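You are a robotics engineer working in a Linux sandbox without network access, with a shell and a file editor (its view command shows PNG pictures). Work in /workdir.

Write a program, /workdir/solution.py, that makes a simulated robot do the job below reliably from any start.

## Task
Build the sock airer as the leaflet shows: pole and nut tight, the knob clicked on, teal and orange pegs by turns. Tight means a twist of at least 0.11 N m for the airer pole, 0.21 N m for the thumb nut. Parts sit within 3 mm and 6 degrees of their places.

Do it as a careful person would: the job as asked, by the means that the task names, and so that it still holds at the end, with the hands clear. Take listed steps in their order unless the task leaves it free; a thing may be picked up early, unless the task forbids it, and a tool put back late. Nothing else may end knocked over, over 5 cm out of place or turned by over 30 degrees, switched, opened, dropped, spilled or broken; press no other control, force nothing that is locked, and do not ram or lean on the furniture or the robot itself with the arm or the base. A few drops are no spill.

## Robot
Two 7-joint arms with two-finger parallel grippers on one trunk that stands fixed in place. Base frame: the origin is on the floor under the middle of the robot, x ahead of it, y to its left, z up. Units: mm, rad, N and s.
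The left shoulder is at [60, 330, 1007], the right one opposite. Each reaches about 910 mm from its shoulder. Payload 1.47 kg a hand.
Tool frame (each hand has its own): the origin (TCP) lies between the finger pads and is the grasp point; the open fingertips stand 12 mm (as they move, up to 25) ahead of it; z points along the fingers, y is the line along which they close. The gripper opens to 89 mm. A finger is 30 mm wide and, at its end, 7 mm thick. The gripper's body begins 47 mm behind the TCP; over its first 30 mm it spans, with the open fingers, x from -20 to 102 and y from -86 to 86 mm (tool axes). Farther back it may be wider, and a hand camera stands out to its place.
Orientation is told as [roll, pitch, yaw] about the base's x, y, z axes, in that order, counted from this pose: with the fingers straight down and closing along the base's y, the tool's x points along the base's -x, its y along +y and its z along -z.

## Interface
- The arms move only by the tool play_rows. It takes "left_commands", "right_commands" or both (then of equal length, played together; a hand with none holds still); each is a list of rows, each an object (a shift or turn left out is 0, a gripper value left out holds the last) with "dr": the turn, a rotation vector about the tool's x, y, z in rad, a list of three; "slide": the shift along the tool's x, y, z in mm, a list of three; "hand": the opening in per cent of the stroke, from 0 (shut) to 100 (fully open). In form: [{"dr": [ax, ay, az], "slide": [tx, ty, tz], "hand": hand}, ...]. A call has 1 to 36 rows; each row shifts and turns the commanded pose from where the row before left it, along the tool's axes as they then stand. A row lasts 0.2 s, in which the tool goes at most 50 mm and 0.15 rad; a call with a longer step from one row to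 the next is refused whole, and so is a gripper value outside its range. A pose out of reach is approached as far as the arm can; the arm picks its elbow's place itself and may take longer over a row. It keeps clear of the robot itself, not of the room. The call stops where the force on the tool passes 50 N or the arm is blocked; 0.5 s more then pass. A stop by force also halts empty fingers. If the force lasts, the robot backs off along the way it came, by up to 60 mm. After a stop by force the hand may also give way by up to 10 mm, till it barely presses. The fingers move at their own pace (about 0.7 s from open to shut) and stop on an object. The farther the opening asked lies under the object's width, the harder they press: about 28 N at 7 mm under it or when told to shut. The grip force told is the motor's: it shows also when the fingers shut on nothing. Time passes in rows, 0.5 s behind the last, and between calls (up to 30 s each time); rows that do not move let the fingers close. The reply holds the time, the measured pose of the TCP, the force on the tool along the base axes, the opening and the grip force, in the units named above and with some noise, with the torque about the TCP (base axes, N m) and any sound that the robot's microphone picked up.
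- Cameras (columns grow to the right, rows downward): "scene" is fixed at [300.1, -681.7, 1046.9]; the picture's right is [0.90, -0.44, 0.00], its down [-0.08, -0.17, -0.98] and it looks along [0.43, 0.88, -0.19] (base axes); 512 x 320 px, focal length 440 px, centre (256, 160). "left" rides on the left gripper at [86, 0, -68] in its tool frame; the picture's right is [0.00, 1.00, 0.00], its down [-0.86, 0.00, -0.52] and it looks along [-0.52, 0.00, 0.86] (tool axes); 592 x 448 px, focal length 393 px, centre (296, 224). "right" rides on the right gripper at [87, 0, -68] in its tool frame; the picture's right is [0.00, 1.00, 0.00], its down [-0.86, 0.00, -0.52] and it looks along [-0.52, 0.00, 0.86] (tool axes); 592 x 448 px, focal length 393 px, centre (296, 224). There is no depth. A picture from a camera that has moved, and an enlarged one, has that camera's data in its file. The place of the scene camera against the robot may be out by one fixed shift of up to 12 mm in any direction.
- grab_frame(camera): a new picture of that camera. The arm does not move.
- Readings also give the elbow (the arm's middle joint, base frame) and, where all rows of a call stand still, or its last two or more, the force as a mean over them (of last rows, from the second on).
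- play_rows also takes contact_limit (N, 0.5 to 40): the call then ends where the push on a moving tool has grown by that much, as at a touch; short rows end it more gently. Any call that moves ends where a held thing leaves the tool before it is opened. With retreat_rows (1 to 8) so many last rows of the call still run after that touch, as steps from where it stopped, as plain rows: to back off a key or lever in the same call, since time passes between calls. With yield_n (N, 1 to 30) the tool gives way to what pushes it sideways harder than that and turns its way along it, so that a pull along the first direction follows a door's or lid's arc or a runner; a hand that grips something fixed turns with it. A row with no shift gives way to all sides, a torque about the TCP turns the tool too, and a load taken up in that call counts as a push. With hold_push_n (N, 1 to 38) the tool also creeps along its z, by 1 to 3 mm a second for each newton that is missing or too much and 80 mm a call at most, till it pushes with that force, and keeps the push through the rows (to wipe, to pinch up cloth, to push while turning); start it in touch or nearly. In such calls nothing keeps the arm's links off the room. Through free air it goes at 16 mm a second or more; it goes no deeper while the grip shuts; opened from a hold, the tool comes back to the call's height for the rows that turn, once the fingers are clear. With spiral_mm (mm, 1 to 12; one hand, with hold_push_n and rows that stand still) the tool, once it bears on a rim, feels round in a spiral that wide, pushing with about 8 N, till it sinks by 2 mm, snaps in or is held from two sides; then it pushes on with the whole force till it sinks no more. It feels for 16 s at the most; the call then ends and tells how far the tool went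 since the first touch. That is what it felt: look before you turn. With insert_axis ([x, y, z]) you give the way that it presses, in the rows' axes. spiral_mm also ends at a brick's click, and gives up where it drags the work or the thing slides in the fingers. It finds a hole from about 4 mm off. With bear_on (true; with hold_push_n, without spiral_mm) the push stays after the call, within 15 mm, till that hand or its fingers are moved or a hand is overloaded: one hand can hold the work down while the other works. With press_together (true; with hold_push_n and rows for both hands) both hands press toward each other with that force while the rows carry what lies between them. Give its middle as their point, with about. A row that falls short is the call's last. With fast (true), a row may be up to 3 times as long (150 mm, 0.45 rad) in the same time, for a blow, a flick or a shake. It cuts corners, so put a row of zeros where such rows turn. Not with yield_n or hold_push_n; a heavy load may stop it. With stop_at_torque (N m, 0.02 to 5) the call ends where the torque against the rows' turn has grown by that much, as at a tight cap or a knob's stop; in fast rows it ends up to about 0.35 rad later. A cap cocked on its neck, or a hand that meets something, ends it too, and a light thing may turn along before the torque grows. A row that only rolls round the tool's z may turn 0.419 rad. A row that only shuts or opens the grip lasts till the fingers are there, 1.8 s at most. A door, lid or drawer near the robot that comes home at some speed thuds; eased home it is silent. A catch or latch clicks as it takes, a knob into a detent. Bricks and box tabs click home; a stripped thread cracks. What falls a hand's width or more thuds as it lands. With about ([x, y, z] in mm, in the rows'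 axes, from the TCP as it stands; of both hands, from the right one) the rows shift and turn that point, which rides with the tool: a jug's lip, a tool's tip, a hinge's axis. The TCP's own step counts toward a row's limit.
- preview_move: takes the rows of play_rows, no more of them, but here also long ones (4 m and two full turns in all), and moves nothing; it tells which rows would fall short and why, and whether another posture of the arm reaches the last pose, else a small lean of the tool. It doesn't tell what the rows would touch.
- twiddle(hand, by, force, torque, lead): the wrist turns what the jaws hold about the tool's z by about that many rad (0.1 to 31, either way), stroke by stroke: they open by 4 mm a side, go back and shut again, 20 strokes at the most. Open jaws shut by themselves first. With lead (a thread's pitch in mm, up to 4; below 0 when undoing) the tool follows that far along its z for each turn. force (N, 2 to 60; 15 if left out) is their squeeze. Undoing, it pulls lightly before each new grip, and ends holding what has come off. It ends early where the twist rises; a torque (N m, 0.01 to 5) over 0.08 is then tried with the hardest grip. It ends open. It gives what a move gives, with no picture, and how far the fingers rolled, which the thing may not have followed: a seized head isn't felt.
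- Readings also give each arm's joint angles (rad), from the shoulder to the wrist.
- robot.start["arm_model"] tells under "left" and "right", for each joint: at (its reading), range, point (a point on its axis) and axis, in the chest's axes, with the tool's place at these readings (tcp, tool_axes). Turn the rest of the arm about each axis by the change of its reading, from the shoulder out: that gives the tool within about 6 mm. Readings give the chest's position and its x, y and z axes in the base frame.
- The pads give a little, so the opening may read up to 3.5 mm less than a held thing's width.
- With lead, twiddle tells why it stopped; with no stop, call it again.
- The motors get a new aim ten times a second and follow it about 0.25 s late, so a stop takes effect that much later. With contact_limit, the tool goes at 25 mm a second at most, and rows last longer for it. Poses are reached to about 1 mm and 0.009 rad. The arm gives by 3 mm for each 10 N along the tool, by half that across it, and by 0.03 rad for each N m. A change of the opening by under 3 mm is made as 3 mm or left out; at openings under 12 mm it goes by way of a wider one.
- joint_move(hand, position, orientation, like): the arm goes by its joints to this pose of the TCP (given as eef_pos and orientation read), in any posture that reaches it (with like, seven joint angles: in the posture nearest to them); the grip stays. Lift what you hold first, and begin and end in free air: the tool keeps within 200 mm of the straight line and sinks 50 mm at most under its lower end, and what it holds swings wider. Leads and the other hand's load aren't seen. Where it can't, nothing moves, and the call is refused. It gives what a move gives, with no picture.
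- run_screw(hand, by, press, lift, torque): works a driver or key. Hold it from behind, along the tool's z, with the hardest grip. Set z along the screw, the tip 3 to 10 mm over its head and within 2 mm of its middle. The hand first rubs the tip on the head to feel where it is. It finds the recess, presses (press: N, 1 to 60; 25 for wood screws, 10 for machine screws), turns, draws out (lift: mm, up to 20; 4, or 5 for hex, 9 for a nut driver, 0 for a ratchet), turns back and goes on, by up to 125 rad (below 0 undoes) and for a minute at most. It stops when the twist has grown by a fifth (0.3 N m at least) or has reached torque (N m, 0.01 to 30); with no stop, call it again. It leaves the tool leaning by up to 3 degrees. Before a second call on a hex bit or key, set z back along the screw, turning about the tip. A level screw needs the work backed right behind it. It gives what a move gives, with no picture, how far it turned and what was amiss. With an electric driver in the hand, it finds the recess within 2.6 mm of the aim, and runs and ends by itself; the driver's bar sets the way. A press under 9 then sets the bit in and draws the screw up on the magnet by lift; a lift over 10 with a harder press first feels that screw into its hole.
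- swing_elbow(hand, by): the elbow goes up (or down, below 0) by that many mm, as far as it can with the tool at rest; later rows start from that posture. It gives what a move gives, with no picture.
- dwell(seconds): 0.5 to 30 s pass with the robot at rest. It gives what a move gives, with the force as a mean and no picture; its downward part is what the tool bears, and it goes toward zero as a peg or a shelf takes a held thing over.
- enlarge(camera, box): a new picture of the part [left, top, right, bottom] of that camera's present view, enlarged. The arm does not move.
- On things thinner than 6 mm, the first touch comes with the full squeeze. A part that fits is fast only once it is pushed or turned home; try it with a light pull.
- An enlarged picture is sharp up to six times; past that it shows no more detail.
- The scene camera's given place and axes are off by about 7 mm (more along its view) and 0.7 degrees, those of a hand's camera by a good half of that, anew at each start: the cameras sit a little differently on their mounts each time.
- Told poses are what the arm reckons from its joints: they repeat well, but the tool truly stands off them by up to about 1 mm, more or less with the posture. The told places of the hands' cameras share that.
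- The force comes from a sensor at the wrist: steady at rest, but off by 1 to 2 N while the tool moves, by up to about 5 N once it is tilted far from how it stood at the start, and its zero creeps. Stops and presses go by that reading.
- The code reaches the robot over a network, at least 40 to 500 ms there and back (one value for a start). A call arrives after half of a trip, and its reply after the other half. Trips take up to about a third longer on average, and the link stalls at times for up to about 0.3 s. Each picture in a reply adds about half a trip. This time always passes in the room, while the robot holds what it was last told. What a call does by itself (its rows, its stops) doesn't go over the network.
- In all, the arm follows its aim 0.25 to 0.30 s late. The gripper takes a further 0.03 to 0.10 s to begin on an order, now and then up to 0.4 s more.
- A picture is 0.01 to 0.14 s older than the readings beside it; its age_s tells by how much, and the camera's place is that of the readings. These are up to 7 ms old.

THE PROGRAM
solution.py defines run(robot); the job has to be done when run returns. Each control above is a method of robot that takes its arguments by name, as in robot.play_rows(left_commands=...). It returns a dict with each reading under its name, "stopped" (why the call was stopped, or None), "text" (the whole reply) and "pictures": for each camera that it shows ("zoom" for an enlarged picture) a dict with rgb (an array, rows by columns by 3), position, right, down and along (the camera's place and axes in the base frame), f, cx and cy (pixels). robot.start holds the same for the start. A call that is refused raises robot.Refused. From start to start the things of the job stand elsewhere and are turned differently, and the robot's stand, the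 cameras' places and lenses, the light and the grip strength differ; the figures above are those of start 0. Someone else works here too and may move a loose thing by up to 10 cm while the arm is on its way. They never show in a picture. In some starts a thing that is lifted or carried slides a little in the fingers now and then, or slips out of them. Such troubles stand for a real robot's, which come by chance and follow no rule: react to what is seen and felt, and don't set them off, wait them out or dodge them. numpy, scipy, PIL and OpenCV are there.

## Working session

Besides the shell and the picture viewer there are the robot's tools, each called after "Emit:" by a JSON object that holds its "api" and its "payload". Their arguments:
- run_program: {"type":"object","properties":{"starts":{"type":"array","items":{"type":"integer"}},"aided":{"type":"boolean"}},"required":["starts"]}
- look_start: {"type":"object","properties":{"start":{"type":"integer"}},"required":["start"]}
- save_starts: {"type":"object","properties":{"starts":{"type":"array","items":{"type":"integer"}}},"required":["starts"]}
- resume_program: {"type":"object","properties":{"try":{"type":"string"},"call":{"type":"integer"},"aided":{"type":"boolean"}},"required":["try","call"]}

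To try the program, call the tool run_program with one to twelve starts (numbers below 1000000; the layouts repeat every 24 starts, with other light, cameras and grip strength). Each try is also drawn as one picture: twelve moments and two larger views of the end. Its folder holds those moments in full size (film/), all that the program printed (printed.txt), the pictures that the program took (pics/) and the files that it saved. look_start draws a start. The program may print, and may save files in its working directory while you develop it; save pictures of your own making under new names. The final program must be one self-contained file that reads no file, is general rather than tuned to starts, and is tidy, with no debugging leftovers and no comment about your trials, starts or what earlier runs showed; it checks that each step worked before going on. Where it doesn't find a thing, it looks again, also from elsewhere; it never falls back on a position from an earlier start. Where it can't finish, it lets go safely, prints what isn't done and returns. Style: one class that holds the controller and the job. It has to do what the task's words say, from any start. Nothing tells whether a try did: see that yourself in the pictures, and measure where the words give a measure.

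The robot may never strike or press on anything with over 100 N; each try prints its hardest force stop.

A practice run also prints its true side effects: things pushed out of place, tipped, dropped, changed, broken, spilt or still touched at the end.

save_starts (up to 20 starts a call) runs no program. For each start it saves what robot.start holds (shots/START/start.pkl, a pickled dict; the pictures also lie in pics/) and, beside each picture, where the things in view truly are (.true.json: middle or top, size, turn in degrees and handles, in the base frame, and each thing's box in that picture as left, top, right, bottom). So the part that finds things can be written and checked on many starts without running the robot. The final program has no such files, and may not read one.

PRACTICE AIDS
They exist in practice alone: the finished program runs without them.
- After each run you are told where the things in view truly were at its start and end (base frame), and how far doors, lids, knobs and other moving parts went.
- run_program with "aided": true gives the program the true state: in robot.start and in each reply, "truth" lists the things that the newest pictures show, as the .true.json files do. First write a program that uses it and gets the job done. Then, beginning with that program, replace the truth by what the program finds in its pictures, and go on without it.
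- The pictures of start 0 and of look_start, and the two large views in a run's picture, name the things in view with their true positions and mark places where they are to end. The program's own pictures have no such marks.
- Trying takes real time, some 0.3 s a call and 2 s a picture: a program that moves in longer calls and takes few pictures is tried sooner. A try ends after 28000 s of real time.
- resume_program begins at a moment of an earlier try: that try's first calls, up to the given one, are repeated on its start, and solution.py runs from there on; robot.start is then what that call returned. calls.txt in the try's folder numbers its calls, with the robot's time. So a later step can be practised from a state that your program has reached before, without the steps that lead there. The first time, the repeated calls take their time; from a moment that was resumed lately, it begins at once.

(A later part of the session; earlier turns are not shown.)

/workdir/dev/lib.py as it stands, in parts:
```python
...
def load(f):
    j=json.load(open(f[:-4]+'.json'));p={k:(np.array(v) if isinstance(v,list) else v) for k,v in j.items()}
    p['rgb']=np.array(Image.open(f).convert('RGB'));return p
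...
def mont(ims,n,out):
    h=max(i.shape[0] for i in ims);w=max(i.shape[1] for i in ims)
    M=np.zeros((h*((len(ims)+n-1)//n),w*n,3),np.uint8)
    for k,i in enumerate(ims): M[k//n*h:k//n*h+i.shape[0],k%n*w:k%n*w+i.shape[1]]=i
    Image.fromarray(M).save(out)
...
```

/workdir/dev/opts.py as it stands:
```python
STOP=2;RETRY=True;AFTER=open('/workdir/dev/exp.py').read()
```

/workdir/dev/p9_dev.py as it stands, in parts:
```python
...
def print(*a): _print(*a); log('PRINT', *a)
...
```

```bash
cd /workdir; cat dev/p4_job.py
```

```text
    # ------------------------------------------------------------ taking and placing

    def awkwardness(self, hand, position, axes, width, clouds, rise):
        """The cost of bringing the hand straight down to a pose from rise above it; infinite where it can't be done."""
        spare = min(self.spare(hand, position, axes), self.spare(hand, position + rise * UP, axes))
        roll = abs(wrap(heading_and_lean(axes)[0] - self.radial(hand, position)))
        if spare < 3 or roll > 2.95:
            return np.inf
        gaps = self.gaps(hand, [(position + lift * UP, axes) for lift in (0, 25, 55, 100)], width, clouds)
        return np.sum((np.maximum(14 - gaps, 0) / 4) ** 2) + 50 * np.sum(np.maximum(3 - gaps, 0)) + (
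            max(45 - spare, 0) / 20) ** 2 + (roll / 0.8) ** 2

    def pick_pose(self, hand, thing, lean):
        """The least awkward pose in which to take a thing, as (cost, position, axes)."""
        part, (offset, turn) = PARTS[thing.kind], grasp(thing.kind, lean)
        if thing.kind == "arm":
            pivot = level((offset[0], 0), part.bite + 5)
            rolls = [rot([roll, 0, 0]) for roll in np.arange(-0.25, 0.26, 0.05)]
            options = [(100 * np.sum(rotvec(roll) ** 2), thing.place + thing.axes @ (pivot + roll @ (offset - pivot)),
                        thing.axes @ roll @ turn) for roll in rolls]
        else:
            headings = self.radial(hand, thing.place) + np.arange(-1.5, 1.51, 0.15)
            options = [(0.0, thing.place + yawed(h) @ offset, yawed(h) @ turn) for h in headings]
        clouds = [cloud for cloud in self.clouds(thing) if cloud[:, 2].max() > thing.place[2] + part.bite]
        return min(((cost + self.awkwardness(hand, position, axes, part.width + part.play, clouds, 25), position, axes)
                    for cost, position, axes in options), key=lambda option: option[0])

    def put_pose(self, hand, kind, offset, turn, goal, yaws=None, rise=30.0):
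        """The least awkward way to set down a part that the tool holds at offset and turn, as (cost, part's yaw)."""
        if yaws is None:
            yaws = self.radial(hand, goal) - heading_and_lean(turn)[0] + np.arange(-1.5, 1.51, 0.15)
        clouds = [cloud for cloud in self.clouds() if apart(cloud.mean(0), goal) > 3 or kind == "arm"]
        return min((self.awkwardness(hand, goal + yawed(yaw) @ offset, yawed(yaw) @ turn, PARTS[kind].width + 8, clouds, rise),
                    yaw) for yaw in yaws)

    def plan(self, things, goal, rise=30.0):
        """Chooses one of the things, a hand and a lean, such that it can be both taken and set down at goal."""
        kind = things[0].kind
        plans = [(np.inf,)]
        for rank, lean in enumerate(PARTS[kind].leans):
            for hand in HANDS:
                put = 1.5 * rank + self.put_pose(hand, kind, *grasp(kind, lean), goal, None, rise)[0]
                if put < min(plan[0] for plan in plans):
                    plans += [(put + self.pick_pose(hand, thing, lean)[0], hand, thing, lean) for thing in things]
        best = min(plans, key=lambda plan: plan[0])
        if best[0] == np.inf:
            raise RuntimeError(f"the {kind} is out of reach")
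        return best[1:]

    def take(self, hand, thing, lean):
        """Looks at the thing from close by, grips it and lifts it clear."""
        part = PARTS[thing.kind]
        _, position, axes = self.pick_pose(hand, thing, lean)
        expected = thing.place
        self.travel(hand, position + 75 * UP, axes, STROKE)
        if not self.sight(hand, thing) or apart(thing.place, expected) > 9:
            raise RuntimeError(f"the {thing.kind} isn't where it was")
        _, position, axes = self.pick_pose(hand, thing, lean)
        self.grip(hand, part.width + part.play)
        clear = min(part.height - part.bite + 8, 25.0)
        self.settle(hand, position + clear * UP, axes, tolerance=0.8)
        self.shift(hand, (position[2] - self.pose(hand)[0][2]) * UP, 3.0, contact_limit=5.0)
        if self.pose(hand)[0][2] > position[2] + 2.5:
            self.shift(hand, 40 * UP)
            raise RuntimeError(f"the fingers met something at the {thing.kind}")
        self.grip(hand, 0.0)
        if not part.width - 4 < self.width(hand) < part.width + 2:
            self.let_go(hand, part.width + part.play)
            raise RuntimeError(f"the fingers missed the {thing.kind}")
        position, axes = self.pose(hand)
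        thing.offset, thing.turn = axes.T @ (thing.place - position), axes.T @ thing.axes
        if thing.kind == "arm":
            offset, turn = grasp("arm", 0.0)
            thing.offset, thing.turn = -turn.T @ offset, turn.T
        thing.state, thing.hand, thing.width, thing.home, self.held = "held", hand, self.width(hand), thing.place, thing
        self.shift(hand, {"foot": 12, "teal peg": 45, "orange peg": 45}.get(thing.kind, 28) * UP, 6.0)

    def fetch(self, kind, goal, rise=30.0):
        """Takes a loose part of that kind for goal, unless one is in hand already. Returns it and the hand."""
        if self.held is not None and self.held.kind != kind:
            self.set_down(self.held.home)
        if self.held is None:
            self.take(*self.plan(self.loose(kind), goal, rise))
        return self.held, self.held.hand

    def let_go(self, hand, opening, state="loose", rise=45.0):
        if self.held is not None:
            self.held.state, self.held = state, None
        self.grip(hand, opening)
        self.shift(hand, rise * UP, 8.0)

    def carrying_pose(self, place, yaw):
        """The tool's pose that has the held thing upright at that place and yaw."""
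        axes = yawed(yaw) @ self.held.turn.T
        return place - axes @ self.held.offset, axes

    def lower(self, height, pace=1.5, limit=6.0):
        """Lowers the held thing straight down to the height, or until it touches. Tells how far above it is."""
        self.shift(self.held.hand, (height - 2.0 - self.held.place[2]) * UP, pace, contact_limit=limit)
        return self.held.place[2] - height

    def insert(self, goal, yaw, entry, slack=1.5):
        """Lines the held thing up over goal and lowers it from the height entry, feeling round where it catches."""
        thing, hand = self.held, self.held.hand
        self.glide(hand, *self.carrying_pose(level(goal, max(entry + 4, thing.place[2])), yaw))
        self.settle(hand, *self.carrying_pose(level(goal, entry + 3), yaw), thing.offset)
        nudges = [toward(k * 0.8 * np.pi) for k in range(5)]
        while self.lower(goal[2]) > slack:
            if not nudges:
                raise RuntimeError(f"the {thing.kind} doesn't go home")
            self.shift(hand, 2 * UP)
            self.shift(hand, level(goal + nudges.pop(0) - thing.place, 0))

    def hover(self, goal, entry, back, yaws=None):
        """Brings the held thing over and a little behind goal, where the camera sees both, and measures its grip."""
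        thing, hand = self.held, self.held.hand
        turn = thing.turn.T
        cost, yaw = self.put_pose(hand, thing.kind, -turn @ thing.offset, turn, goal, yaws, entry - goal[2] + 5)
        if cost == np.inf:
            raise RuntimeError(f"the place of the {thing.kind} is out of reach")
        position, axes = self.carrying_pose(level(goal, entry + (20 if thing.kind == "arm" else 10)), yaw)
        self.travel(hand, position - back * toward(heading_and_lean(axes)[0]), axes)
        self.call("dwell", seconds=0.6)
        if not self.sight_held():
            raise RuntimeError(f"the {thing.kind} can't be made out in the fingers")
        return yaw

    def sight_airer(self, hand, kind, thing=None):
        """Measures the fitted part that the next one goes on or into, and moves the whole airer along with it."""
        thing = thing or self.find(kind, "fitted")[0]
        before = thing.place
        focus, radius = {"foot": (28 * UP, 20.0), "pole": (176 * UP, 18.0), "hub": (HUB_HEIGHT * UP, 36.0),
                         "disc": (10 * UP, 32.0), "nut": (14 * UP, 22.0),
                         "arm": (np.array([ARM_LENGTH - 8, 0, ARM_HEIGHT]), 30.0)}[kind]
        if not self.sight(hand, thing, 6.0, focus, radius):
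            raise RuntimeError(f"the airer's {kind} isn't where it was")
        if kind != "arm":
            for other in self.things:
                if other.state == "fitted" and other is not thing:
                    other.place = other.place + thing.place - before
        return thing

    def site(self, kind):
        return level(self.find("foot", "fitted")[0].place, SEAT[kind])

    def set_down(self, place, state="loose"):
        thing, hand = self.held, self.held.hand
        turn = thing.turn.T
        yaw = self.put_pose(hand, thing.kind, -turn @ thing.offset, turn, place)[1]
        self.travel(hand, *self.carrying_pose(place + (12 if place[2] == TABLE else 40) * UP, yaw))
        self.lower(place[2] - 2)
        self.let_go(hand, PARTS[thing.kind].width + PARTS[thing.kind].play, state)
        thing.place, thing.axes = level(thing.place, place[2]), yawed(yaw)

    # ------------------------------------------------------------ the leaflet's steps

    def get_ready(self):
        for hand in HANDS:
            self.unwind(hand)
        self.survey()
        for hand in reversed(HANDS):
            if not self.mount[hand].any():
                self.calibrate(hand)
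        self.survey()

    def choose_site(self):
        """A place for the foot that both hands reach well, with room for the airer's arms."""
        foot = self.loose("foot")[0]
        small = [thing for thing in self.things if thing.kind in ("hub", "nut", "knob")]
        fixed = np.vstack([cloud_of(t) for t in self.things if t is not foot and all(t is not s for s in small)] + self.supports)

        def cost(site):
            room = np.min(np.linalg.norm((fixed - site)[:, :2], axis=1))
            left, right = (apart(site, self.shoulder[hand]) for hand in HANDS)
            return (max(140 - room, 0) / 25) ** 2 + 100 * (room < 88) + 3 * len(self.in_the_way(site)) + (
                max(left - 570, 0) / 25) ** 2 + (max(right - 760, 0) / 30) ** 2 + (
                max(590 - site[0], 0) / 10) ** 2 + apart(site, foot.place) / 200

        return min(grid_around((620, 190, TABLE), (50, 110), 10), key=cost)

    def in_the_way(self, site):
        room = {"hub": 130, "nut": 185, "knob": 185}
        return [t for t in self.things if t.state == "loose" and apart(t.place, site) < room.get(t.kind, 0)]

    def place_foot(self):
        """Moves the foot to the site, having first moved aside the small parts that lie there."""
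        if self.held is not None:
            self.set_down(self.held.home)
        site = self.choose_site()
        for thing in self.in_the_way(site):
            others = np.vstack(self.clouds(thing))[:, :2]
            aside = min((place for place in grid_around((610, 0, TABLE), (80, 140), 10) if apart(place, site) > 200),
                        key=lambda place: apart(place, thing.place) + 8 * max(
                            75 - np.linalg.norm(others - place[:2], axis=1).min(), 0))
            self.take(*self.plan([thing], aside))
            self.set_down(aside)
        self.fetch("foot", site)
        self.set_down(site, "fitted")

    def fit_pole(self):
        if not self.find("pole", "fitted"):
            stud = TABLE + PARTS["foot"].height
            pole, hand = self.fetch("pole", self.site("pole"))
            yaw = self.hover(self.site("pole"), stud, 105.0)
            self.sight_airer(hand, "foot")
            self.insert(self.site("pole") + THREAD["pole"] * UP, yaw, stud, 3.5)
            self.let_go(hand, 36.0, "fitted", 75.0)
            pole.place, pole.axes = self.site("pole") + THREAD["pole"] * UP, UPRIGHT
        self.screw("pole", POLE_TIP - 14, [0.06] * 4)
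        self.tighten_pole()

    def screw(self, kind, height, torques):
        """Grips a part that sits on its thread from above, and turns it until it holds one of the torques."""
        hand, thing = "left", self.find(kind, "fitted")[0]
        axes = attitude(self.radial(hand, thing.place))
        self.travel(hand, level(thing.place, POLE_TIP + 50) - 30 * axes[:, 0], axes, PARTS[kind].width + 30)
        self.call("dwell", seconds=0.6)
        self.settle(hand, level(self.sight_airer(hand, kind).place, POLE_TIP + 36), axes)
        if not self.shift(hand, (height - self.pose(hand)[0][2]) * UP, 4.0, contact_limit=5.0):
            raise RuntimeError(f"the fingers met something at the {kind}")
        for torque in torques:
            reply = self.call("twiddle", hand=hand, by=25.0, force=60.0, torque=torque, lead=PITCH)
            self.aim[hand] = self.pose(hand)[1]
            if "rose to the torque" in reply["text"]:
                break
        else:
            raise RuntimeError(f"the {kind} doesn't come tight")
        self.let_go(hand, PARTS[kind].width + 20, rise=50.0)
        thing.place = self.site(kind)

    def tighten_pole(self):
        """Swings the hand round the pole's thick part, where the pads hold more twist, and tries that it stands firm."""
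        hand, position = "left", level(self.site("pole"), 845.0)
        axes = attitude(self.radial(hand, position), 1.15)

        def turn(angle, pace, **options):
            self.grip(hand, 0.0)
            here = self.pose(hand)[0]
            turns = yawed(-np.arange(pace, angle, pace))
            went = self.follow(hand, [(here, turned @ self.aim[hand]) for turned in turns], **options)
            self.grip(hand, 36.0)
            return went

        self.travel(hand, position - 65 * axes[:, 2], axes, 45.0)
        for _ in range(3):
            self.settle(hand, position, axes)
            turn(0.46, 0.03)
            self.settle(hand, position, axes)
            firm = not turn(0.15, 0.01, stop_at_torque=0.15)
            if firm:
                break
        self.shift(hand, -65 * self.pose(hand)[1][:, 2])
        if not firm:
            raise RuntimeError("the pole doesn't come tight")

    def thread_on(self, kind, target="pole", slack=2.5):
        """Slips a part with a bore over the pole, lining it up by the fitted part that is named as target."""
        goal = self.site(kind) + THREAD.get(kind, 0.0) * UP
        thing, hand = self.fetch(kind, goal, POLE_TIP - goal[2] + 8)
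        yaws = self.radial("left", goal) + np.pi / 6 + np.arange(6) * np.pi / 3 if kind == "hub" else None
        yaw = self.hover(goal, POLE_TIP, PARTS[kind].radius + (32 if target == "disc" else 20), yaws)
        goal = level(self.sight_airer(hand, target).place, goal[2])
        self.insert(goal, yaw, POLE_TIP, slack)
        self.let_go(hand, thing.width + 10, "fitted", POLE_TIP - goal[2] + 20)
        thing.place, thing.axes = goal, yawed(yaw)

    def fit_arm(self):
        """Puts an arm into the free socket that keeps the loose hub best balanced."""
        hand, hub, top = "left", self.find("hub", "fitted")[0], SEAT["hub"] + HUB_HEIGHT
        if self.held is None:
            self.take(hand, min(self.loose("arm"), key=lambda arm: apart(arm.place, hub.place)), 0.0)
        thing, before = self.held, bearing(hub.axes[:, 0])
        taken = [bearing(arm.axes[:, 0]) for arm in self.find("arm", "fitted")]
        sockets = [yaw for yaw in before + np.arange(6) * np.pi / 3 if all(abs(wrap(yaw - other)) > 0.5 for other in taken)]
        imbalance = sum(map(toward, taken), 0.1 * unit(thing.place - hub.place))
        yaw = min(sockets, key=lambda yaw: toward(yaw) @ imbalance)
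        self.hover(self.site("arm") + SOCKET_RADIUS * toward(yaw), top, 27.0, [yaw])
        turned = wrap(bearing(self.sight_airer(hand, "hub").axes[:, 0]) - before)
        for arm in self.find("arm", "fitted"):
            arm.axes = yawed(turned) @ arm.axes
            arm.place = self.site("arm") + SOCKET_RADIUS * arm.axes[:, 0]
        goal = self.site("arm") + SOCKET_RADIUS * toward(yaw + turned)
        self.insert(goal, yaw + turned, top, 3.0)
        self.let_go(hand, 20.0, "fitted", 50.0)
        thing.place, thing.axes = goal, yawed(yaw + turned)

    def fit_arms(self):
        while len(self.find("arm", "fitted")) < 6:
            self.fit_arm()
            if len(self.find("arm", "fitted")) == 6:
                self.inspect()

    def fit_nut(self):
        if not self.find("nut", "fitted"):
            self.thread_on("nut", "disc", 3.5)
        height = SEAT["nut"] + THREAD["nut"] + 3 + tip_ahead(PARTS["nut"].width)
        self.screw("nut", height, [0.29] * 5 + [0.26])
        self.inspect()

    def fit_knob(self):
        """Sets the knob on the pole's tip and presses it with shut fingers until it is heard to click."""
        if not self.find("knob", "fitted"):
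            self.clicked = False
            self.thread_on("knob", "nut", 5.0)
        hand, top = "left", self.site("knob") + (PARTS["knob"].height + tip_ahead(0.0)) * UP
        axes = attitude(self.radial(hand, top))
        self.travel(hand, top + 20 * UP, axes, 0.0)
        self.settle(hand, top + 10 * UP, axes)
        touched = not self.shift(hand, -16 * UP, 1.5, contact_limit=4.0)
        for force in (20.0, 30.0, 38.0) if touched else ():
            self.follow(hand, [(self.pose(hand)[0], self.aim[hand])], still=12, hold_push_n=force)
            if self.clicked:
                break
        self.shift(hand, 50 * UP)
        if not (touched and self.clicked):
            raise RuntimeError("the knob doesn't click on")

    def fit_peg(self):
        """Puts a peg into the next free eye round the airer, of the other colour than the one before it."""
        arms = sorted(self.find("arm", "fitted"), key=lambda arm: bearing(arm.axes[:, 0]))
        fitted = [next((kind for kind in PEGS for peg in self.find(kind, "fitted") if apart(peg.place, eye_of(arm)) < 30), None)
                  for arm in arms]
        index = min((k for k in range(6) if fitted[k] is None), key=lambda k: fitted[k - 1] is None)
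        arm, kind = arms[index], PEGS[fitted[index - 1] == PEGS[0]]
        top = SEAT[kind] + PEG_SHANK
        thing, hand = self.fetch(kind, level(eye_of(arm), SEAT[kind]), PEG_SHANK + 10)
        yaw = self.hover(level(eye_of(arm), SEAT[kind]), top, 45.0)
        goal = level(eye_of(self.sight_airer(hand, "arm", arm)), SEAT[kind])
        self.insert(goal, yaw, top, 3.0)
        self.let_go(hand, thing.width + 10, "fitted", 40.0)
        thing.place, thing.axes = goal, UPRIGHT

    def fit_pegs(self):
        while any(self.wanted(kind) for kind in PEGS) or self.held is not None:
            self.fit_peg()
            if not any(self.wanted(kind) for kind in PEGS):
                self.inspect()

    # ------------------------------------------------------------ checking and recovering

    def inspect(self):
        """Looks down on the airer to see where it stands, how it is turned and which arms and pegs it has."""
        hand = "right" if self.held is not None and self.held.hand == "left" else "left"
        for height, back in ((1190, 0), (1190, 0), (1230, 60)):
            axes = attitude(self.radial(hand, self.site("foot")), LOOK_DOWN)
            eye = level(self.site("foot"), height) - back * unit(level(axes[:, 0], 0))
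            self.travel(hand, eye - axes @ self.camera[hand].position, axes, STROKE)
            view = self.look(hand)
            hits = spot(view, "foot", self.site("foot"), 160, least=0.35)
            moved = hits[0][1] - self.site("foot") if hits else None
            if hits and np.linalg.norm(moved) > 3.5:
                for thing in self.things:
                    thing.place = thing.place + moved * (thing.state == "fitted")
            if hits and np.linalg.norm(moved) < 30:
                break
        else:
            raise RuntimeError("the airer can't be made out")
        if self.find("hub", "fitted"):
            self.things = [t for t in self.things if t.state != "fitted" or t.kind not in PEGS + ("arm",)]
            for yaw in arm_yaws(view, self.site("arm"), -1.0 if self.find("disc", "fitted") else 0.4):
                arm = new_thing("arm", self.site("arm") + SOCKET_RADIUS * toward(yaw), yawed(yaw), "fitted")
                self.find("hub", "fitted")[0].axes = arm.axes
                self.things += [arm] + [new_thing(kind, level(eye_of(arm), SEAT[kind]), UPRIGHT, "fitted") for kind in PEGS
                                        if spot(view, kind, level(eye_of(arm), SEAT[kind]), 6, least=0.3)]

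    def draw_clear(self):
        """Lifts both hands straight out of whatever they are at, and parks them."""
        for hand in sorted(HANDS, key=lambda hand: self.pose(hand)[0][2]):
            self.aim[hand] = self.pose(hand)[1]
            if self.pose(hand)[0][2] < 1040:
                if self.held is None or self.held.hand != hand:
                    self.grip(hand, self.width(hand) + 10)
                self.shift(hand, (1050 - self.pose(hand)[0][2]) * UP, 10.0)
            self.park(hand)

    def recover(self):
        self.draw_clear()
        if self.find("foot", "fitted"):
            self.inspect()
        if self.held is None:
            self.survey()

    def attempt(self, name, step):
        """Tries a step until it works, for as long as the tries get further. Tells whether it was done."""
        failures, progress = 0, None
        while failures < 4:
            try:
                if progress is not None:
                    self.recover()
                step()
                return True
            except (RuntimeError, self.robot.Refused) as setback:
                print(f"Setback while trying to {name}: {setback}.")
                fitted = sum(thing.state == "fitted" for thing in self.things)
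                failures = 1 if progress is None or fitted > progress else failures + 1
                progress = max(fitted, progress or 0)
        return False

    def put_back(self):
        self.draw_clear()
        if self.held is not None:
            self.set_down(self.held.home)
            self.draw_clear()

    def steps(self):
        return [("find the parts", self.get_ready), ("place the foot", self.place_foot), ("screw on the pole", self.fit_pole),
                ("fit the bush", lambda: self.thread_on("bush")), ("fit the hub", lambda: self.thread_on("hub")),
                ("fit the arms", self.fit_arms), ("fit the disc", lambda: self.thread_on("disc")),
                ("screw on the nut", self.fit_nut), ("click on the knob", self.fit_knob), ("fit the pegs", self.fit_pegs)]

    def build(self):
        steps = self.steps()
        while steps and self.attempt(*steps[0]):
            steps.pop(0)
        self.attempt("clear the hands", self.put_back)
        print("Not done: " + ", ".join(name for name, _ in steps) + "." if steps else "The sock airer is built.")


def run(robot):
    AirerBuilder(robot).build()
```

```bash
cd /workdir; cat dev/p9_dev.py; cat dev/exp.py; cat dev/lib.py; cat dev/sub.py; cat dev/lg.sh
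```

```text
# ======== DEV ONLY
import sys, pickle, glob, time, traceback, os
from PIL import Image
np.set_printoptions(precision=2, suppress=True, linewidth=170)
exec(open('/workdir/dev/opts.py').read())
LOG = open('log.txt', 'w')
_print = print
def log(*a): _print(*a, file=LOG, flush=True)
def print(*a): _print(*a); log('PRINT', *a)
_fit, _fit_mount = fit, fit_mount
DEV = None
def fit(view, kind, place, axes, *a, **k):
    f = _fit(view, kind, place, axes, *a, **k)
    log(f'   FIT #{DEV.n} {kind} sup={f.support:.2f} at {f.place} d={f.place-place} turn={rotvec(f.axes@axes.T)*1000} z={f.axes[:2,2]*1000}')
    im = np.clip(255*(np.clip(view.image,0,255)/255)**.8, 0, 255).astype(np.uint8).copy()
    if hasattr(f, 'outline'):
        for p, c in zip(project(view, f.outline[:, :3]@f.axes.T+f.place), f.edges.clear):
            if np.abs(p).max() < 5000: cv2.circle(im, (int(p[0]*16-8), int(p[1]*16-8)), 20, (0,255,0) if c else (255,0,255), -1, cv2.LINE_AA, 4)
    cv2.putText(im, f'#{DEV.n} {kind} {f.support:.2f}', (5, 20), 0, .7, (255, 255, 0), 2)
    Image.fromarray(im).save(f'fit_{DEV.n:04d}_{kind.split()[-1]}.jpg', quality=85)
    return f
def fit_mount(*a):
    r = _fit_mount(*a); log('   MOUNT', r[0][:3], r[0][3:]*1000, r[1]); return r
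class Dev(AirerBuilder):
    def call(self, control, **k):
        self.n += 1; t0 = time.time()
        try:
            return super().call(control, **k)
        finally:
            o = self.readings
            h = k.get('hand') or ('left' if 'left_commands' in k else 'right' if 'right_commands' in k else None)
            if h:
                rows = k.get(h+'_commands', [])
                extra = [l for l in o['text'].split('\n') if not l.startswith(('time_s', 'left_', 'right_', 'chest', 'left joints', 'right joints', 'truth'))]
                opt = {a: b for a, b in k.items() if a in ('contact_limit', 'hold_push_n', 'spiral_mm', 'by', 'torque')}
                log(f"#{self.n} t={o['time_s']} r{time.time()-t0:.1f} {control[:5]}{len(rows)} {h[0]} p={o[h+'_eef_pos']} F={o[h+'_contact_force']} T={o[h+'_torque']} w={o[h+'_grip_width']} q=[{' '.join('%.1f'%v for v in o[h+'_joint angles'])}]",
                    f"held={self.held.place}" if self.held is not None else '', opt or '', ' '.join(extra)[:260])
    drop_in = None
    def follow(self, hand, poses, still=0, opening=None, **options):
        if self.held is None or self.drop_in is None: return super().follow(hand, poses, still, opening, **options)
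        if len(poses) <= self.drop_in:
            self.drop_in -= len(poses); return super().follow(hand, poses, still, opening, **options)
        k, self.drop_in = self.drop_in, None
        position, aim, rows = self.pose(hand)[0], self.aim[hand], []
        for p, a in poses[:k+3]:
            rows.append({"slide": (aim.T @ (p - position)).tolist(), "dr": rotvec(aim.T @ a).tolist()}); position, aim = p, a
        rows[k]['hand'] = min(100., 100*(self.width(hand)+9)/STROKE); self.aim[hand] = aim
        log('DROP', self.held.kind, 'at', poses[k][0])
        for i in range(0, len(rows), 36): self.call('play_rows', **{hand+'_commands': rows[i:i+36]})
        self.call('dwell', seconds=.5); self.grip(hand, 0.)
        raise RuntimeError('dropped, but still held')
    def take_stock(self, hits):
        r = super().take_stock(hits)
        log('   STOCK', r, [(t.kind, *t.place[:2].round().astype(int).tolist()) for t in self.things if t.state == 'loose'])
        return r
    def take(self, hand, thing, lean):
        log('   TAKE', hand, thing.kind, thing.place, lean); super().take(hand, thing, lean)
    def checkpoint(self, i):
        self.call('dwell', seconds=.5)
        state = {k: v for k, v in self.__dict__.items() if k not in ('robot', 'readings', 'call')}
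        pickle.dump((i, state), open(f"ck_{self.readings['time_s']:.1f}_{self.readings['left_eef_pos'][0]:.1f}_{self.readings['right_eef_pos'][1]:.1f}.pkl", 'wb'))
        log(f'CHECK step {i} call {self.n}')
    def fit_arm(self):
        super().fit_arm(); self.checkpoint(self.step)
    def fit_peg(self):
        super().fit_peg(); self.checkpoint(self.step)
    def inspect(self):
        super().inspect(); log('   INSPECT', self.site('foot'), [(t.kind, round(np.degrees(bearing(t.place-self.site('foot'))))) for t in self.things if t.state == 'fitted' and t.kind in PEGS+('arm',)])
    def recover(self):
        log('RECOVER', traceback.format_exc()[-300:] if sys.exc_info()[0] else ''); super().recover()
def run(robot):
    global DEV
    s = robot.start; first = 0
    if s['time_s'] > 0:
        def off(f):
            t, x, y = map(float, os.path.basename(f)[3:-4].split('_'))
            return abs(t-s['time_s'])*.2+abs(x-s['left_eef_pos'][0])+abs(y-s['right_eef_pos'][1])-1e-4*int(f.split('/')[-2][:3])
        f = min(glob.glob('/workdir/runs/*/ck_*.pkl'), key=off); print(f, off(f))
        DEV = Dev.__new__(Dev); first, state = pickle.load(open(f, 'rb'))
        DEV.__dict__.update(state); DEV.robot = robot; DEV.readings = dict(s)
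        for t in DEV.things:
            if t.state == 'fitted' and abs(t.place[2]-SEAT[t.kind]) < 1.5: t.place = level(t.place, SEAT[t.kind])
    else:
        DEV = Dev(robot); DEV.n = 0
    t0 = time.time()
    try:
        for i, (name, step) in enumerate(DEV.steps()):
            if i < first: continue
            if i >= STOP: break
            log('STEP', name); DEV.step = i
            if not RETRY: step()
            elif not DEV.attempt(name, step):
                print('FAILED', name); break
            DEV.checkpoint(i+1)
        if STOP > 20: DEV.attempt('clear', DEV.put_back)
        if AFTER: exec(AFTER, {**globals(), "d": DEV})
    except Exception:
        log(traceback.format_exc()); print(traceback.format_exc()[-700:])
    print('real', round(time.time()-t0), 'cpu', round(time.process_time()))
rng=np.random.default_rng(int(d.robot.start['right_eef_pos'][0]*10))
VP=[("left", (620, 130, 1150), -0.3, LOOK_DOWN), ("left", (640, 380, 1160), 0.0, LOOK_DOWN),("right", (650, -50, 1160), 0.2, 0.6), ("right", (690, -170, 1090), 0.3, 0.9),
    ("right", (660, -200, 1120), 0.0, LOOK_DOWN), ("right", (560, -40, 1100), 0.5, 0.8),("left", (700, 480, 1090), 0.1, LOOK_DOWN), ("left", (700, 220, 1140), -0.2, 0.8)]
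NAME={'arm':'airer arm','teal peg':'dolly peg','orange peg':'dolly peg','pole':'airer pole','bush':'bearing bush','hub':'airer hub','disc':'clamp disc','nut':'thumb nut','knob':'top knob'}
last={}
oc=d.robot
def keep(v):
    v=SimpleNamespace(**v.__dict__); v.image=v.image.round().astype(np.uint8); v.maps={}; return v
cases=[0]
def photo(lost):
    d.draw_clear()
    if d.find('hub','fitted'): d.inspect()
    far=[];truth={}
    for i in (0,1,6,7,2,3,4,5):
        hand,eye,heading,lean=VP[i]
        axes=attitude(heading,lean); d.travel(hand,eye-axes@d.camera[hand].position,axes,STROKE)
        far.append(keep(d.look(hand)))
        for x in d.readings['truth']: truth[x['name'],tuple(x['centre'])]=x
    known=[t for t in d.things if t.state in('loose','fitted')]
    c=[x for x in truth.values() if x['name']==NAME[lost.kind] and all(np.linalg.norm(cloud_of(t)-x['centre'],axis=1).min()>11 or t.kind!=lost.kind and 'peg' not in t.kind for t in known) and all(np.linalg.norm(np.array(x['centre'])-o)>6 for o in old)]
    near=[]
    if c:
        x=min(c,key=lambda x:apart(x['centre'],lost.place)); c=np.array(x['centre']); old.append(c)
        hand='left' if c[1]>20 else 'right'; r=d.radial(hand,c)
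        for tilt,to in ((0,0),(.55,0),(.6,1.5),(.6,-1.5)):
            way=rot(-tilt*toward(r+to+np.pi/2))@-UP; axes=rot(swing(-UP,way))@attitude(r,LOOK_DOWN)
            pos=c-270*way-axes@d.camera[hand].position
            while d.gaps(hand,[(within_reach(d.shoulder[hand],pos,axes),axes)],STROKE,d.clouds()).min()<25: pos=pos-15*way
            d.travel(hand,pos,axes,STROKE); near.append(keep(d.look(hand,c,110. if lost.kind=='pole' else 85.)))
    else: x=None
    log('CASE',cases[0],lost.kind,lost.place,x and (x['centre'],x['yaw'],x['tilt']))
    pickle.dump(dict(kind=lost.kind,slip=lost.place,truth=x,far=far,near=near,things=known,supports=d.supports,old=old[:-1] if x else old),open(f'case_{cases[0]}.pkl','wb')); cases[0]+=1
    d.things=[t for t in d.things if t is not lost]
old=[]
def drop(kind,job):
    d.drop_in=int(rng.integers(4,36))
    try: job()
    except RuntimeError as e:
        log('EXC',e)
        lost=[t for t in d.things if t.state=='lost']
        if lost: photo(lost[0])
        else: d.draw_clear()
    d.drop_in=None
mode=int(rng.integers(3)); log('MODE',mode); d.step=5
def quick_pole():
    d.screw=d.tighten_pole=lambda *a:None
    try: d.fit_pole()
    finally: del d.screw,d.tighten_pole
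    d.find('pole','fitted')[0].place=d.site('pole')+3.5*UP
if mode==0:
    drop('pole',quick_pole)
    if not d.find('pole','fitted'): d.things.append(new_thing('pole',d.site('pole'),UPRIGHT,'fitted'))
    for k in ('bush','hub','disc','nut','knob'):
        drop(k,lambda:(d.fetch(k,d.site(k)),d.hover(d.site(k),POLE_TIP,40.),d.travel(d.held.hand,*d.parking(d.held.hand))))
else:
    d.fit_pole(); d.thread_on('bush'); d.thread_on('hub')
    for i in range(6):
        if i in ((1,4,5) if mode==1 else (5,)): drop('arm',d.fit_arm)
        else: d.fit_arm()
    if mode==2:
        for k in PEGS*2:
            arm=d.find('arm','fitted')[int(rng.integers(5))]; g=level(eye_of(arm),SEAT[k])
            drop(k,lambda:(d.fetch(k,g,67),d.hover(g,909.,45.),d.travel(d.held.hand,*d.parking(d.held.hand))))
    else:
        for k in ('disc','nut','knob'):
            drop(k,lambda:(d.fetch(k,d.site(k)),d.hover(d.site(k),POLE_TIP,40.),d.travel(d.held.hand,*d.parking(d.held.hand))))
import os,pickle,json,sys
from PIL import Image
for f in ('p1_geom.py','p2_vision.py'):
    exec(compile(open('/workdir/dev/'+f).read(),f,'exec'))
def load(f):
    j=json.load(open(f[:-4]+'.json'));p={k:(np.array(v) if isinstance(v,list) else v) for k,v in j.items()}
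    p['rgb']=np.array(Image.open(f).convert('RGB'));return p
MOUNT4={'right':np.array([-2.16,-1.8,-1.8,-.00172,.00374,-.00042]),'left':np.array([3.5,2.4,14.7,-.00367,.00309,.00052])}
def overlay(view,founds,scale=1,gain=1.):
    im=np.clip(255*(np.clip(view.image,0,255)/255)**(1/gain),0,255).astype(np.uint8).copy()
    if scale!=1: im=cv2.resize(im,None,fx=scale,fy=scale,interpolation=cv2.INTER_CUBIC)
    for f in founds:
        if not hasattr(f,'outline'): continue
        uv=project(view,f.outline[:,:3]@f.axes.T+f.place)*scale
        for p,c in zip(uv,f.edges.clear):
            if np.abs(p).max()<5000: cv2.circle(im,(int(p[0]*16-8),int(p[1]*16-8)),20,(0,255,0) if c else (255,0,255),-1,cv2.LINE_AA,4)
    return im
def mont(ims,n,out):
    h=max(i.shape[0] for i in ims);w=max(i.shape[1] for i in ims)
    M=np.zeros((h*((len(ims)+n-1)//n),w*n,3),np.uint8)
    for k,i in enumerate(ims): M[k//n*h:k//n*h+i.shape[0],k%n*w:k%n*w+i.shape[1]]=i
    Image.fromarray(M).save(out)
def plane_grid(v,O,U,W,u0,u1,w0,w1,res,step,gain=1.):
    u=np.arange(u0,u1,res);w=np.arange(w1,w0,-res)
    P=np.asarray(O,float)+u[None,:,None]*U+w[:,None,None]*W
    im=np.clip(255*(np.clip(sample(v.image,project(v,P)),0,255)/255)**(1/gain),0,255).astype(np.uint8).copy();g=im.copy()
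    for a in np.arange(np.ceil(u0/step)*step,u1,step):
        x=int(round((a-u0)/res));cv2.line(g,(x,0),(x,len(w)),(255,255,0),1);cv2.putText(im,'%d'%a,(x+1,10),0,.33,(255,0,0));cv2.putText(g,'%d'%a,(x+1,10),0,.33,(255,0,0))
    for a in np.arange(np.ceil(w0/step)*step,w1,step):
        y=int(round((w1-a)/res));cv2.line(g,(0,y),(len(u),y),(255,255,0),1);cv2.putText(im,'%d'%a,(0,y-1),0,.33,(255,0,0));cv2.putText(g,'%d'%a,(0,y-1),0,.33,(255,0,0))
    return cv2.addWeighted(im,.7,g,.3,0)
np.set_printoptions(precision=3,suppress=True,linewidth=150)
import glob,re
def replay(run):
    """(call, kind, view, place before, place after, support, hand) for each logged fit"""
    d=glob.glob(f'/workdir/runs/{run}*')[0]
    mount=pickle.load(open(sorted(glob.glob(d+'/ck_*.pkl'),key=lambda f:float(os.path.basename(f).split('_')[1]))[-1],'rb'))[1]['mount']
    zooms=sorted(glob.glob(d+'/pics/*_zoom.png'),key=lambda f:int(os.path.basename(f).split('_')[0]))
    fits=[];hand=None
    for l in open(d+'/log.txt'):
        m=re.match(r'#\d+ t=\S+ r\S+ \S+ (l|r) ',l)
        if m: hand={'l':'left','r':'right'}[m[1]]
        m=re.search(r'FIT #(\d+) (.*) sup=(\S+) at \[(.*?)\] d=\[(.*?)\]',l)
        if m and not(fits and fits[-1][0]==int(m[1])):
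            at,dd=(np.array(m[k].split(),float) for k in (4,5)); fits.append((int(m[1]),m[2],at-dd,at,float(m[3]),hand))
    for (n,kind,p0,p1,sup,hand),f in zip(fits[::-1],zooms[::-1]):
        yield n,kind,(lambda f=f,hand=hand:make_view(load(f),mount[hand])),p0,p1,sup,hand
def sub(p,pairs):
    p='/workdir/dev/'+p; s=open(p).read()
    for a,b in pairs:
        assert s.count(a)==1,(p,a,s.count(a)); s=s.replace(a,b)
    open(p,'w').write(s)
#!/bin/bash
# usage: lg.sh run [from-pattern] : compact log
sed -n "/${2:-.}/,\$p" /workdir/runs/$1*/log.txt | sed -E "${T:-s/ T=\[[^]]*\]//;} ${Q:-s/ q=\[[^]]*\]//;}"' s/: the force on the tool changed.*//; s/ t=[0-9.]+ r[0-9.]+//; s/\{.contact_limit.: ([0-9.]+)\}/L\1/; s/stopped in row/stop/; s/ \((left|right) hand\)//; s/  +/ /g' | cut -c1-${W:-200}
```

```bash
cd /workdir; for d in runs/031_*; do echo $d; grep -E "^(CASE|DROP|MODE|EXC)" $d/log.txt | cut -c1-170; done; nproc; free -g | head -2
```

```text
runs/031_start40
MODE 2
runs/031_start41
MODE 2
DROP arm at [587.2  580.4  906.43]
EXC the arm slipped out of the fingers
CASE 0 arm [599.09 602.71 910.37] ([575.0, 558.0, 762.0], -117.0, 0)
DROP orange peg at [ 695.7   -89.1  1056.83]
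EXC the orange peg slipped out of the fingers
CASE 1 orange peg [695.7  -76.74 978.1 ] ([613.0, -103.0, 747.0], -173.0, 87)
DROP teal peg at [662.4  -99.6  981.99]
EXC the teal peg slipped out of the fingers
CASE 2 teal peg [ 665.5  -102.09  937.61] ([660.0, -114.0, 800.0], -60.0, 21)
DROP orange peg at [ 677.6 -138.4  879.3]
EXC the orange peg slipped out of the fingers
CASE 3 orange peg [ 680.4  -140.63  788.5 ] ([682.0, -140.0, 782.0], -64.0, 0)
DROP teal peg at [ 714.  -120.5 1039.3]
EXC the teal peg slipped out of the fingers
CASE 4 teal peg [710.95 -87.18 948.41] ([598.0, -186.0, 747.0], -56.0, 87)
runs/031_start42
MODE 1
DROP arm at [624.42 314.22 962.36]
EXC the arm slipped out of the fingers
CASE 0 arm [627.14 276.31 917.59] ([619.0, 329.0, 747.0], 111.0, 10)
DROP arm at [741.2  444.3  930.91]
EXC the arm slipped out of the fingers
CASE 1 arm [747.55 468.83 934.69] ([776.0, 428.0, 751.0], -7.0, 90)
DROP arm at [535.9  479.3  950.56]
EXC the arm slipped out of the fingers
CASE 2 arm [542.02 498.97 916.54] ([556.0, 451.0, 780.0], -57.0, 180)
DROP disc at [795.    32.8  838.11]
EXC the disc slipped out of the fingers
CASE 3 disc [799.42  35.13 853.7 ] ([800.0, 34.0, 753.0], -50.0, 0)
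DROP nut at [572.2   16.   928.02]
EXC the nut slipped out of the fingers
CASE 4 nut [576.07  18.57 942.7 ] None
DROP knob at [ 582.7  -143.5   908.68]
EXC the knob slipped out of the fingers
CASE 5 knob [ 584.02 -143.53  918.5 ] None
runs/031_start43
MODE 0
DROP pole at [616.36  53.11 962.5 ]
EXC the pole slipped out of the fingers
CASE 0 pole [581.95  87.54 812.71] None
DROP bush at [807.16 -75.51 985.4 ]
EXC the bush slipped out of the fingers
CASE 1 bush [779.39 -40.2  954.7 ] ([886.0, -74.0, 745.0], 13.0, 180)
DROP hub at [ 562.85  291.97 1080.  ]
EXC the hub slipped out of the fingers
CASE 2 hub [ 556.32  338.25 1049.61] ([523.0, 282.0, 752.0], -73.0, 0)
DROP disc at [797.2  -51.7  972.04]
EXC the disc slipped out of the fingers
CASE 3 disc [793.09 -43.72 954.21] ([771.0, -14.0, 750.0], 131.0, 169)
DROP nut at [695.1  -61.4  860.74]
EXC the nut slipped out of the fingers
CASE 4 nut [697.84 -63.45 875.4 ] None
DROP knob at [547.4 -59.  990.9]
EXC the knob slipped out of the fingers
CASE 5 knob [552.87 -23.37 953.99] None
runs/031_start44
MODE 1
DROP arm at [627.6  427.9  927.05]
EXC the arm slipped out of the fingers
CASE 0 arm [620.81 452.72 916.99] ([645.0, 422.0, 762.0], -60.0, 0)
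DROP arm at [736.8  428.93 962.36]
EXC the arm slipped out of the fingers
CASE 1 arm [750.89 438.67 916.67] ([817.0, 449.0, 748.0], 105.0, 90)
DROP arm at [738.25 371.49 962.36]
EXC the arm slipped out of the fingers
CASE 2 arm [756.09 347.21 916.78] ([710.0, 372.0, 765.0], 163.0, 14)
DROP disc at [696.84  97.01 983.6 ]
EXC the disc slipped out of the fingers
CASE 3 disc [663.72 128.42 953.72] ([704.0, 93.0, 745.0], -70.0, 0)
DROP nut at [556.   149.98 986.9 ]
EXC the nut slipped out of the fingers
CASE 4 nut [566.81 193.84 953.89] None
DROP knob at [525.5  -28.5  908.36]
EXC the knob slipped out of the fingers
CASE 5 knob [525.67 -29.23 919.  ] None
runs/031_start45
MODE 1
DROP arm at [649.61 354.52 962.36]
EXC the arm slipped out of the fingers
CASE 0 arm [667.33 322.65 917.49] ([636.0, 366.0, 747.0], 151.0, 10)
DROP arm at [761.7  473.2  855.82]
EXC the arm slipped out of the fingers
CASE 1 arm [770.07 497.84 858.19] ([760.0, 447.0, 770.0], -104.0, 90)
DROP arm at [788.12 461.64 962.36]
EXC the arm slipped out of the fingers
CASE 2 arm [800.34 469.33 917.43] ([699.0, 466.0, 780.0], -105.0, 180)
DROP disc at [638.91  97.97 984.  ]
EXC the disc slipped out of the fingers
CASE 3 disc [607.58 135.69 953.61] ([642.0, 101.0, 745.0], -65.0, 0)
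DROP nut at [572.45 126.98 986.8 ]
EXC the nut slipped out of the fingers
CASE 4 nut [581.54 163.23 954.39] None
DROP knob at [ 640.81   89.95 1020.  ]
EXC the knob slipped out of the fingers
CASE 5 knob [616.51 129.37 984.2 ] None
runs/031_start46
MODE 2
DROP arm at [719.3  346.21 962.36]
EXC the arm slipped out of the fingers
CASE 0 arm [740.87 324.05 917.41] ([692.0, 306.0, 748.0], -124.0, 90)
DROP orange peg at [ 637.27  168.59 1069.1 ]
EXC the orange peg slipped out of the fingers
CASE 1 orange peg [627.26 215.01 979.2 ] ([631.0, 111.0, 747.0], 107.0, 87)
DROP teal peg at [ 676.08  -24.   1008.  ]
EXC the teal peg slipped out of the fingers
CASE 2 teal peg [673.62  24.9  918.69] ([678.0, 5.0, 747.0], -170.0, 87)
DROP orange peg at [ 589.6     6.04 1008.3 ]
EXC the orange peg slipped out of the fingers
CASE 3 orange peg [574.14  37.22 918.7 ] ([577.0, 40.0, 747.0], -139.0, 87)
DROP teal peg at [ 641.8  -146.4   890.85]
EXC the teal peg slipped out of the fingers
CASE 4 teal peg [ 643.65 -147.97  848.5 ] ([643.0, -149.0, 782.0], -127.0, 0)
runs/031_start48
MODE 0
DROP pole at [617.16 186.48 925.1 ]
EXC dropped, but still held
DROP pole at [ 741.64 -213.73 1080.2 ]
EXC the pole slipped out of the fingers
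CASE 0 pole [ 761.46 -174.87  929.44] None
DROP hub at [609.95   2.3  985.  ]
EXC the hub slipped out of the fingers
CASE 1 hub [603.72  46.65 953.7 ] ([565.0, -140.0, 752.0], -96.0, 0)
DROP disc at [775.8    5.7  955.68]
EXC the disc slipped out of the fingers
CASE 2 disc [780.52   3.35 972.71] ([780.0, 7.0, 753.0], -66.0, 0)
DROP nut at [559.03  95.51 986.7 ]
EXC the nut slipped out of the fingers
CASE 3 nut [570.85 140.17 954.29] None
DROP knob at [532.4  23.2 990. ]
EXC the knob slipped out of the fingers
CASE 4 knob [542.2   55.86 954.4 ] None
runs/031_start53
MODE 1
DROP arm at [611.9  502.   950.51]
EXC the arm slipped out of the fingers
CASE 0 arm [603.75 523.2  917.19] ([630.0, 482.0, 762.0], -68.0, 0)
DROP arm at [666.23 432.44 992.36]
EXC the arm slipped out of the fingers
CASE 1 arm [673.77 424.95 947.94] ([678.0, 392.0, 755.0], -96.0, 180)
DROP arm at [755.41 560.36 955.58]
EXC the arm slipped out of the fingers
CASE 2 arm [741.41 582.74 946.93] ([737.0, 539.0, 753.0], -157.0, 90)
DROP disc at [766.73   1.81 984.6 ]
EXC the disc slipped out of the fingers
CASE 3 disc [742.7   27.09 953.7 ] ([775.0, 1.0, 753.0], -85.0, 0)
DROP nut at [594.7  -20.6  904.86]
EXC the nut slipped out of the fingers
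CASE 4 nut [598.26 -19.78 919.11] None
DROP knob at [ 560.44  301.63 1080.  ]
EXC the knob slipped out of the fingers
CASE 5 knob [ 555.67  349.7  1044.92] None
2
               total        used        free      shared  buff/cache   available
Mem:               3           0           3           0           0           3
```

```bash
cd /workdir; for s in 30 36 38 39; do echo == $s; grep -nE "slipped|Setback|FAILED" runs/028_start$s/log.txt | head -5 | cut -c1-220; done; ls runs/028_start36 | grep -v fit_ | head -30
```

```text
== 30
270:PRINT Setback while trying to fit the disc: the disc slipped out of the fingers.
342:PRINT Setback while trying to click on the knob: the fingers missed the knob.
486:PRINT Setback while trying to fit the pegs: the teal peg can't be made out in the fingers.
496:PRINT Setback while trying to fit the pegs: the teal peg can't be made out in the fingers.
506:PRINT Setback while trying to fit the pegs: the teal peg can't be made out in the fingers.
== 36
== 38
341:PRINT Setback while trying to fit the pegs: the orange peg slipped out of the fingers.
358:PRINT Setback while trying to fit the pegs: the orange peg isn't where it was.
375:PRINT Setback while trying to fit the pegs: the orange peg isn't where it was.
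392:PRINT Setback while trying to fit the pegs: the orange peg isn't where it was.
393:PRINT FAILED fit the pegs
== 39
calls.txt
ck_164.0_540.3_-170.5.pkl
ck_196.4_610.7_-500.2.pkl
ck_380.0_551.3_-500.5.pkl
ck_438.9_537.8_187.1.pkl
ck_491.1_608.8_-500.4.pkl
ck_530.5_599.5_-500.4.pkl
ck_567.5_620.4_-500.4.pkl
ck_608.9_641.0_-500.2.pkl
ck_645.4_576.0_-500.2.pkl
ck_681.7_565.0_-500.2.pkl
film
film.png
log.txt
pics
printed.txt
solution.py
```

```bash
cd /workdir; cat > /tmp/v1.py <<'E'
exec(open('/workdir/dev/lib.py').read())
import glob
ims=[]
for f in sorted(glob.glob('runs/031_*/case_*.pkl')):
    c=pickle.load(open(f,'rb'))
    if c['near']:
        im=c['near'][1].image.copy(); im=cv2.resize(im,(296,224),interpolation=cv2.INTER_AREA)
        cv2.putText(im,f[14:16]+'/'+f[-5]+' '+c['kind'],(3,14),0,.5,(255,255,0),1)
        ims.append(im)
print(len(ims))
mont(ims[:18],6,'/tmp/a.png'); mont(ims[18:],6,'/tmp/b.png')
E
python3 /tmp/v1.py; sed -n 1,5p runs/031_start42/printed.txt | cut -c1-300; python3 -c "
import json,glob
f=glob.glob('/workdir/shots/*/pics/*.true.json')[0];print(f)
j=json.load(open(f));print(str(j)[:1500])"
```

```text
31
real 712 cpu 21
/workdir/shots/3/pics/000_scene.true.json
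{'time_s': 0.0, 'things': [{'name': 'airer foot', 'centre': [718.0, 206.0, 756.0], 'size': [140.0, 136.0, 32.0], 'yaw': -59.0, 'tilt': 0, 'foot_top_z': [740.0, 772.0], 'box': [186, 190, 255, 225]}, {'name': 'bearing bush', 'centre': [825.0, -120.0, 753.0], 'size': [32.0, 32.0, 10.0], 'yaw': -95.0, 'tilt': 0, 'foot_top_z': [748.0, 758.0], 'box': [240, 144, 252, 151]}, {'name': 'airer hub', 'centre': [677.0, 36.0, 752.0], 'size': [59.0, 59.0, 24.0], 'yaw': -72.0, 'tilt': 0, 'foot_top_z': [740.0, 764.0], 'box': [259, 167, 285, 187]}, {'name': 'airer arm', 'centre': [577.0, 430.0, 762.0], 'size': [111.0, 22.0, 30.0], 'yaw': -98.0, 'tilt': 0, 'foot_top_z': [747.0, 777.0], 'box': [199, 251, 251, 309]}, {'name': 'dolly peg', 'centre': [650.0, -104.0, 781.0], 'size': [18.0, 18.0, 75.0], 'yaw': -56.0, 'tilt': 0, 'foot_top_z': [744.0, 819.0], 'box': [300, 134, 308, 151]}, {'name': 'airer arm', 'centre': [618.0, 424.0, 762.0], 'size': [111.0, 22.0, 30.0], 'yaw': -98.0, 'tilt': 0, 'foot_top_z': [747.0, 777.0], 'box': [176, 243, 229, 298]}, {'name': 'dolly peg', 'centre': [673.0, -137.0, 781.0], 'size': [18.0, 18.0, 75.0], 'yaw': -56.0, 'tilt': 0, 'foot_top_z': [744.0, 819.0], 'box': [297, 129, 304, 146]}, {'name': 'airer arm', 'centre': [660.0, 419.0, 762.0], 'size': [111.0, 22.0, 30.0], 'yaw': -98.0, 'tilt': 0, 'foot_top_z': [747.0, 777.0], 'box': [154, 236, 209, 288]}, {'name': 'dolly peg', 'centre': [695.0, -171.0, 781.0], 'size': [18.0, 18.0, 75.0], 'yaw': -56.0, 'tilt': 0, 'foot_top
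```

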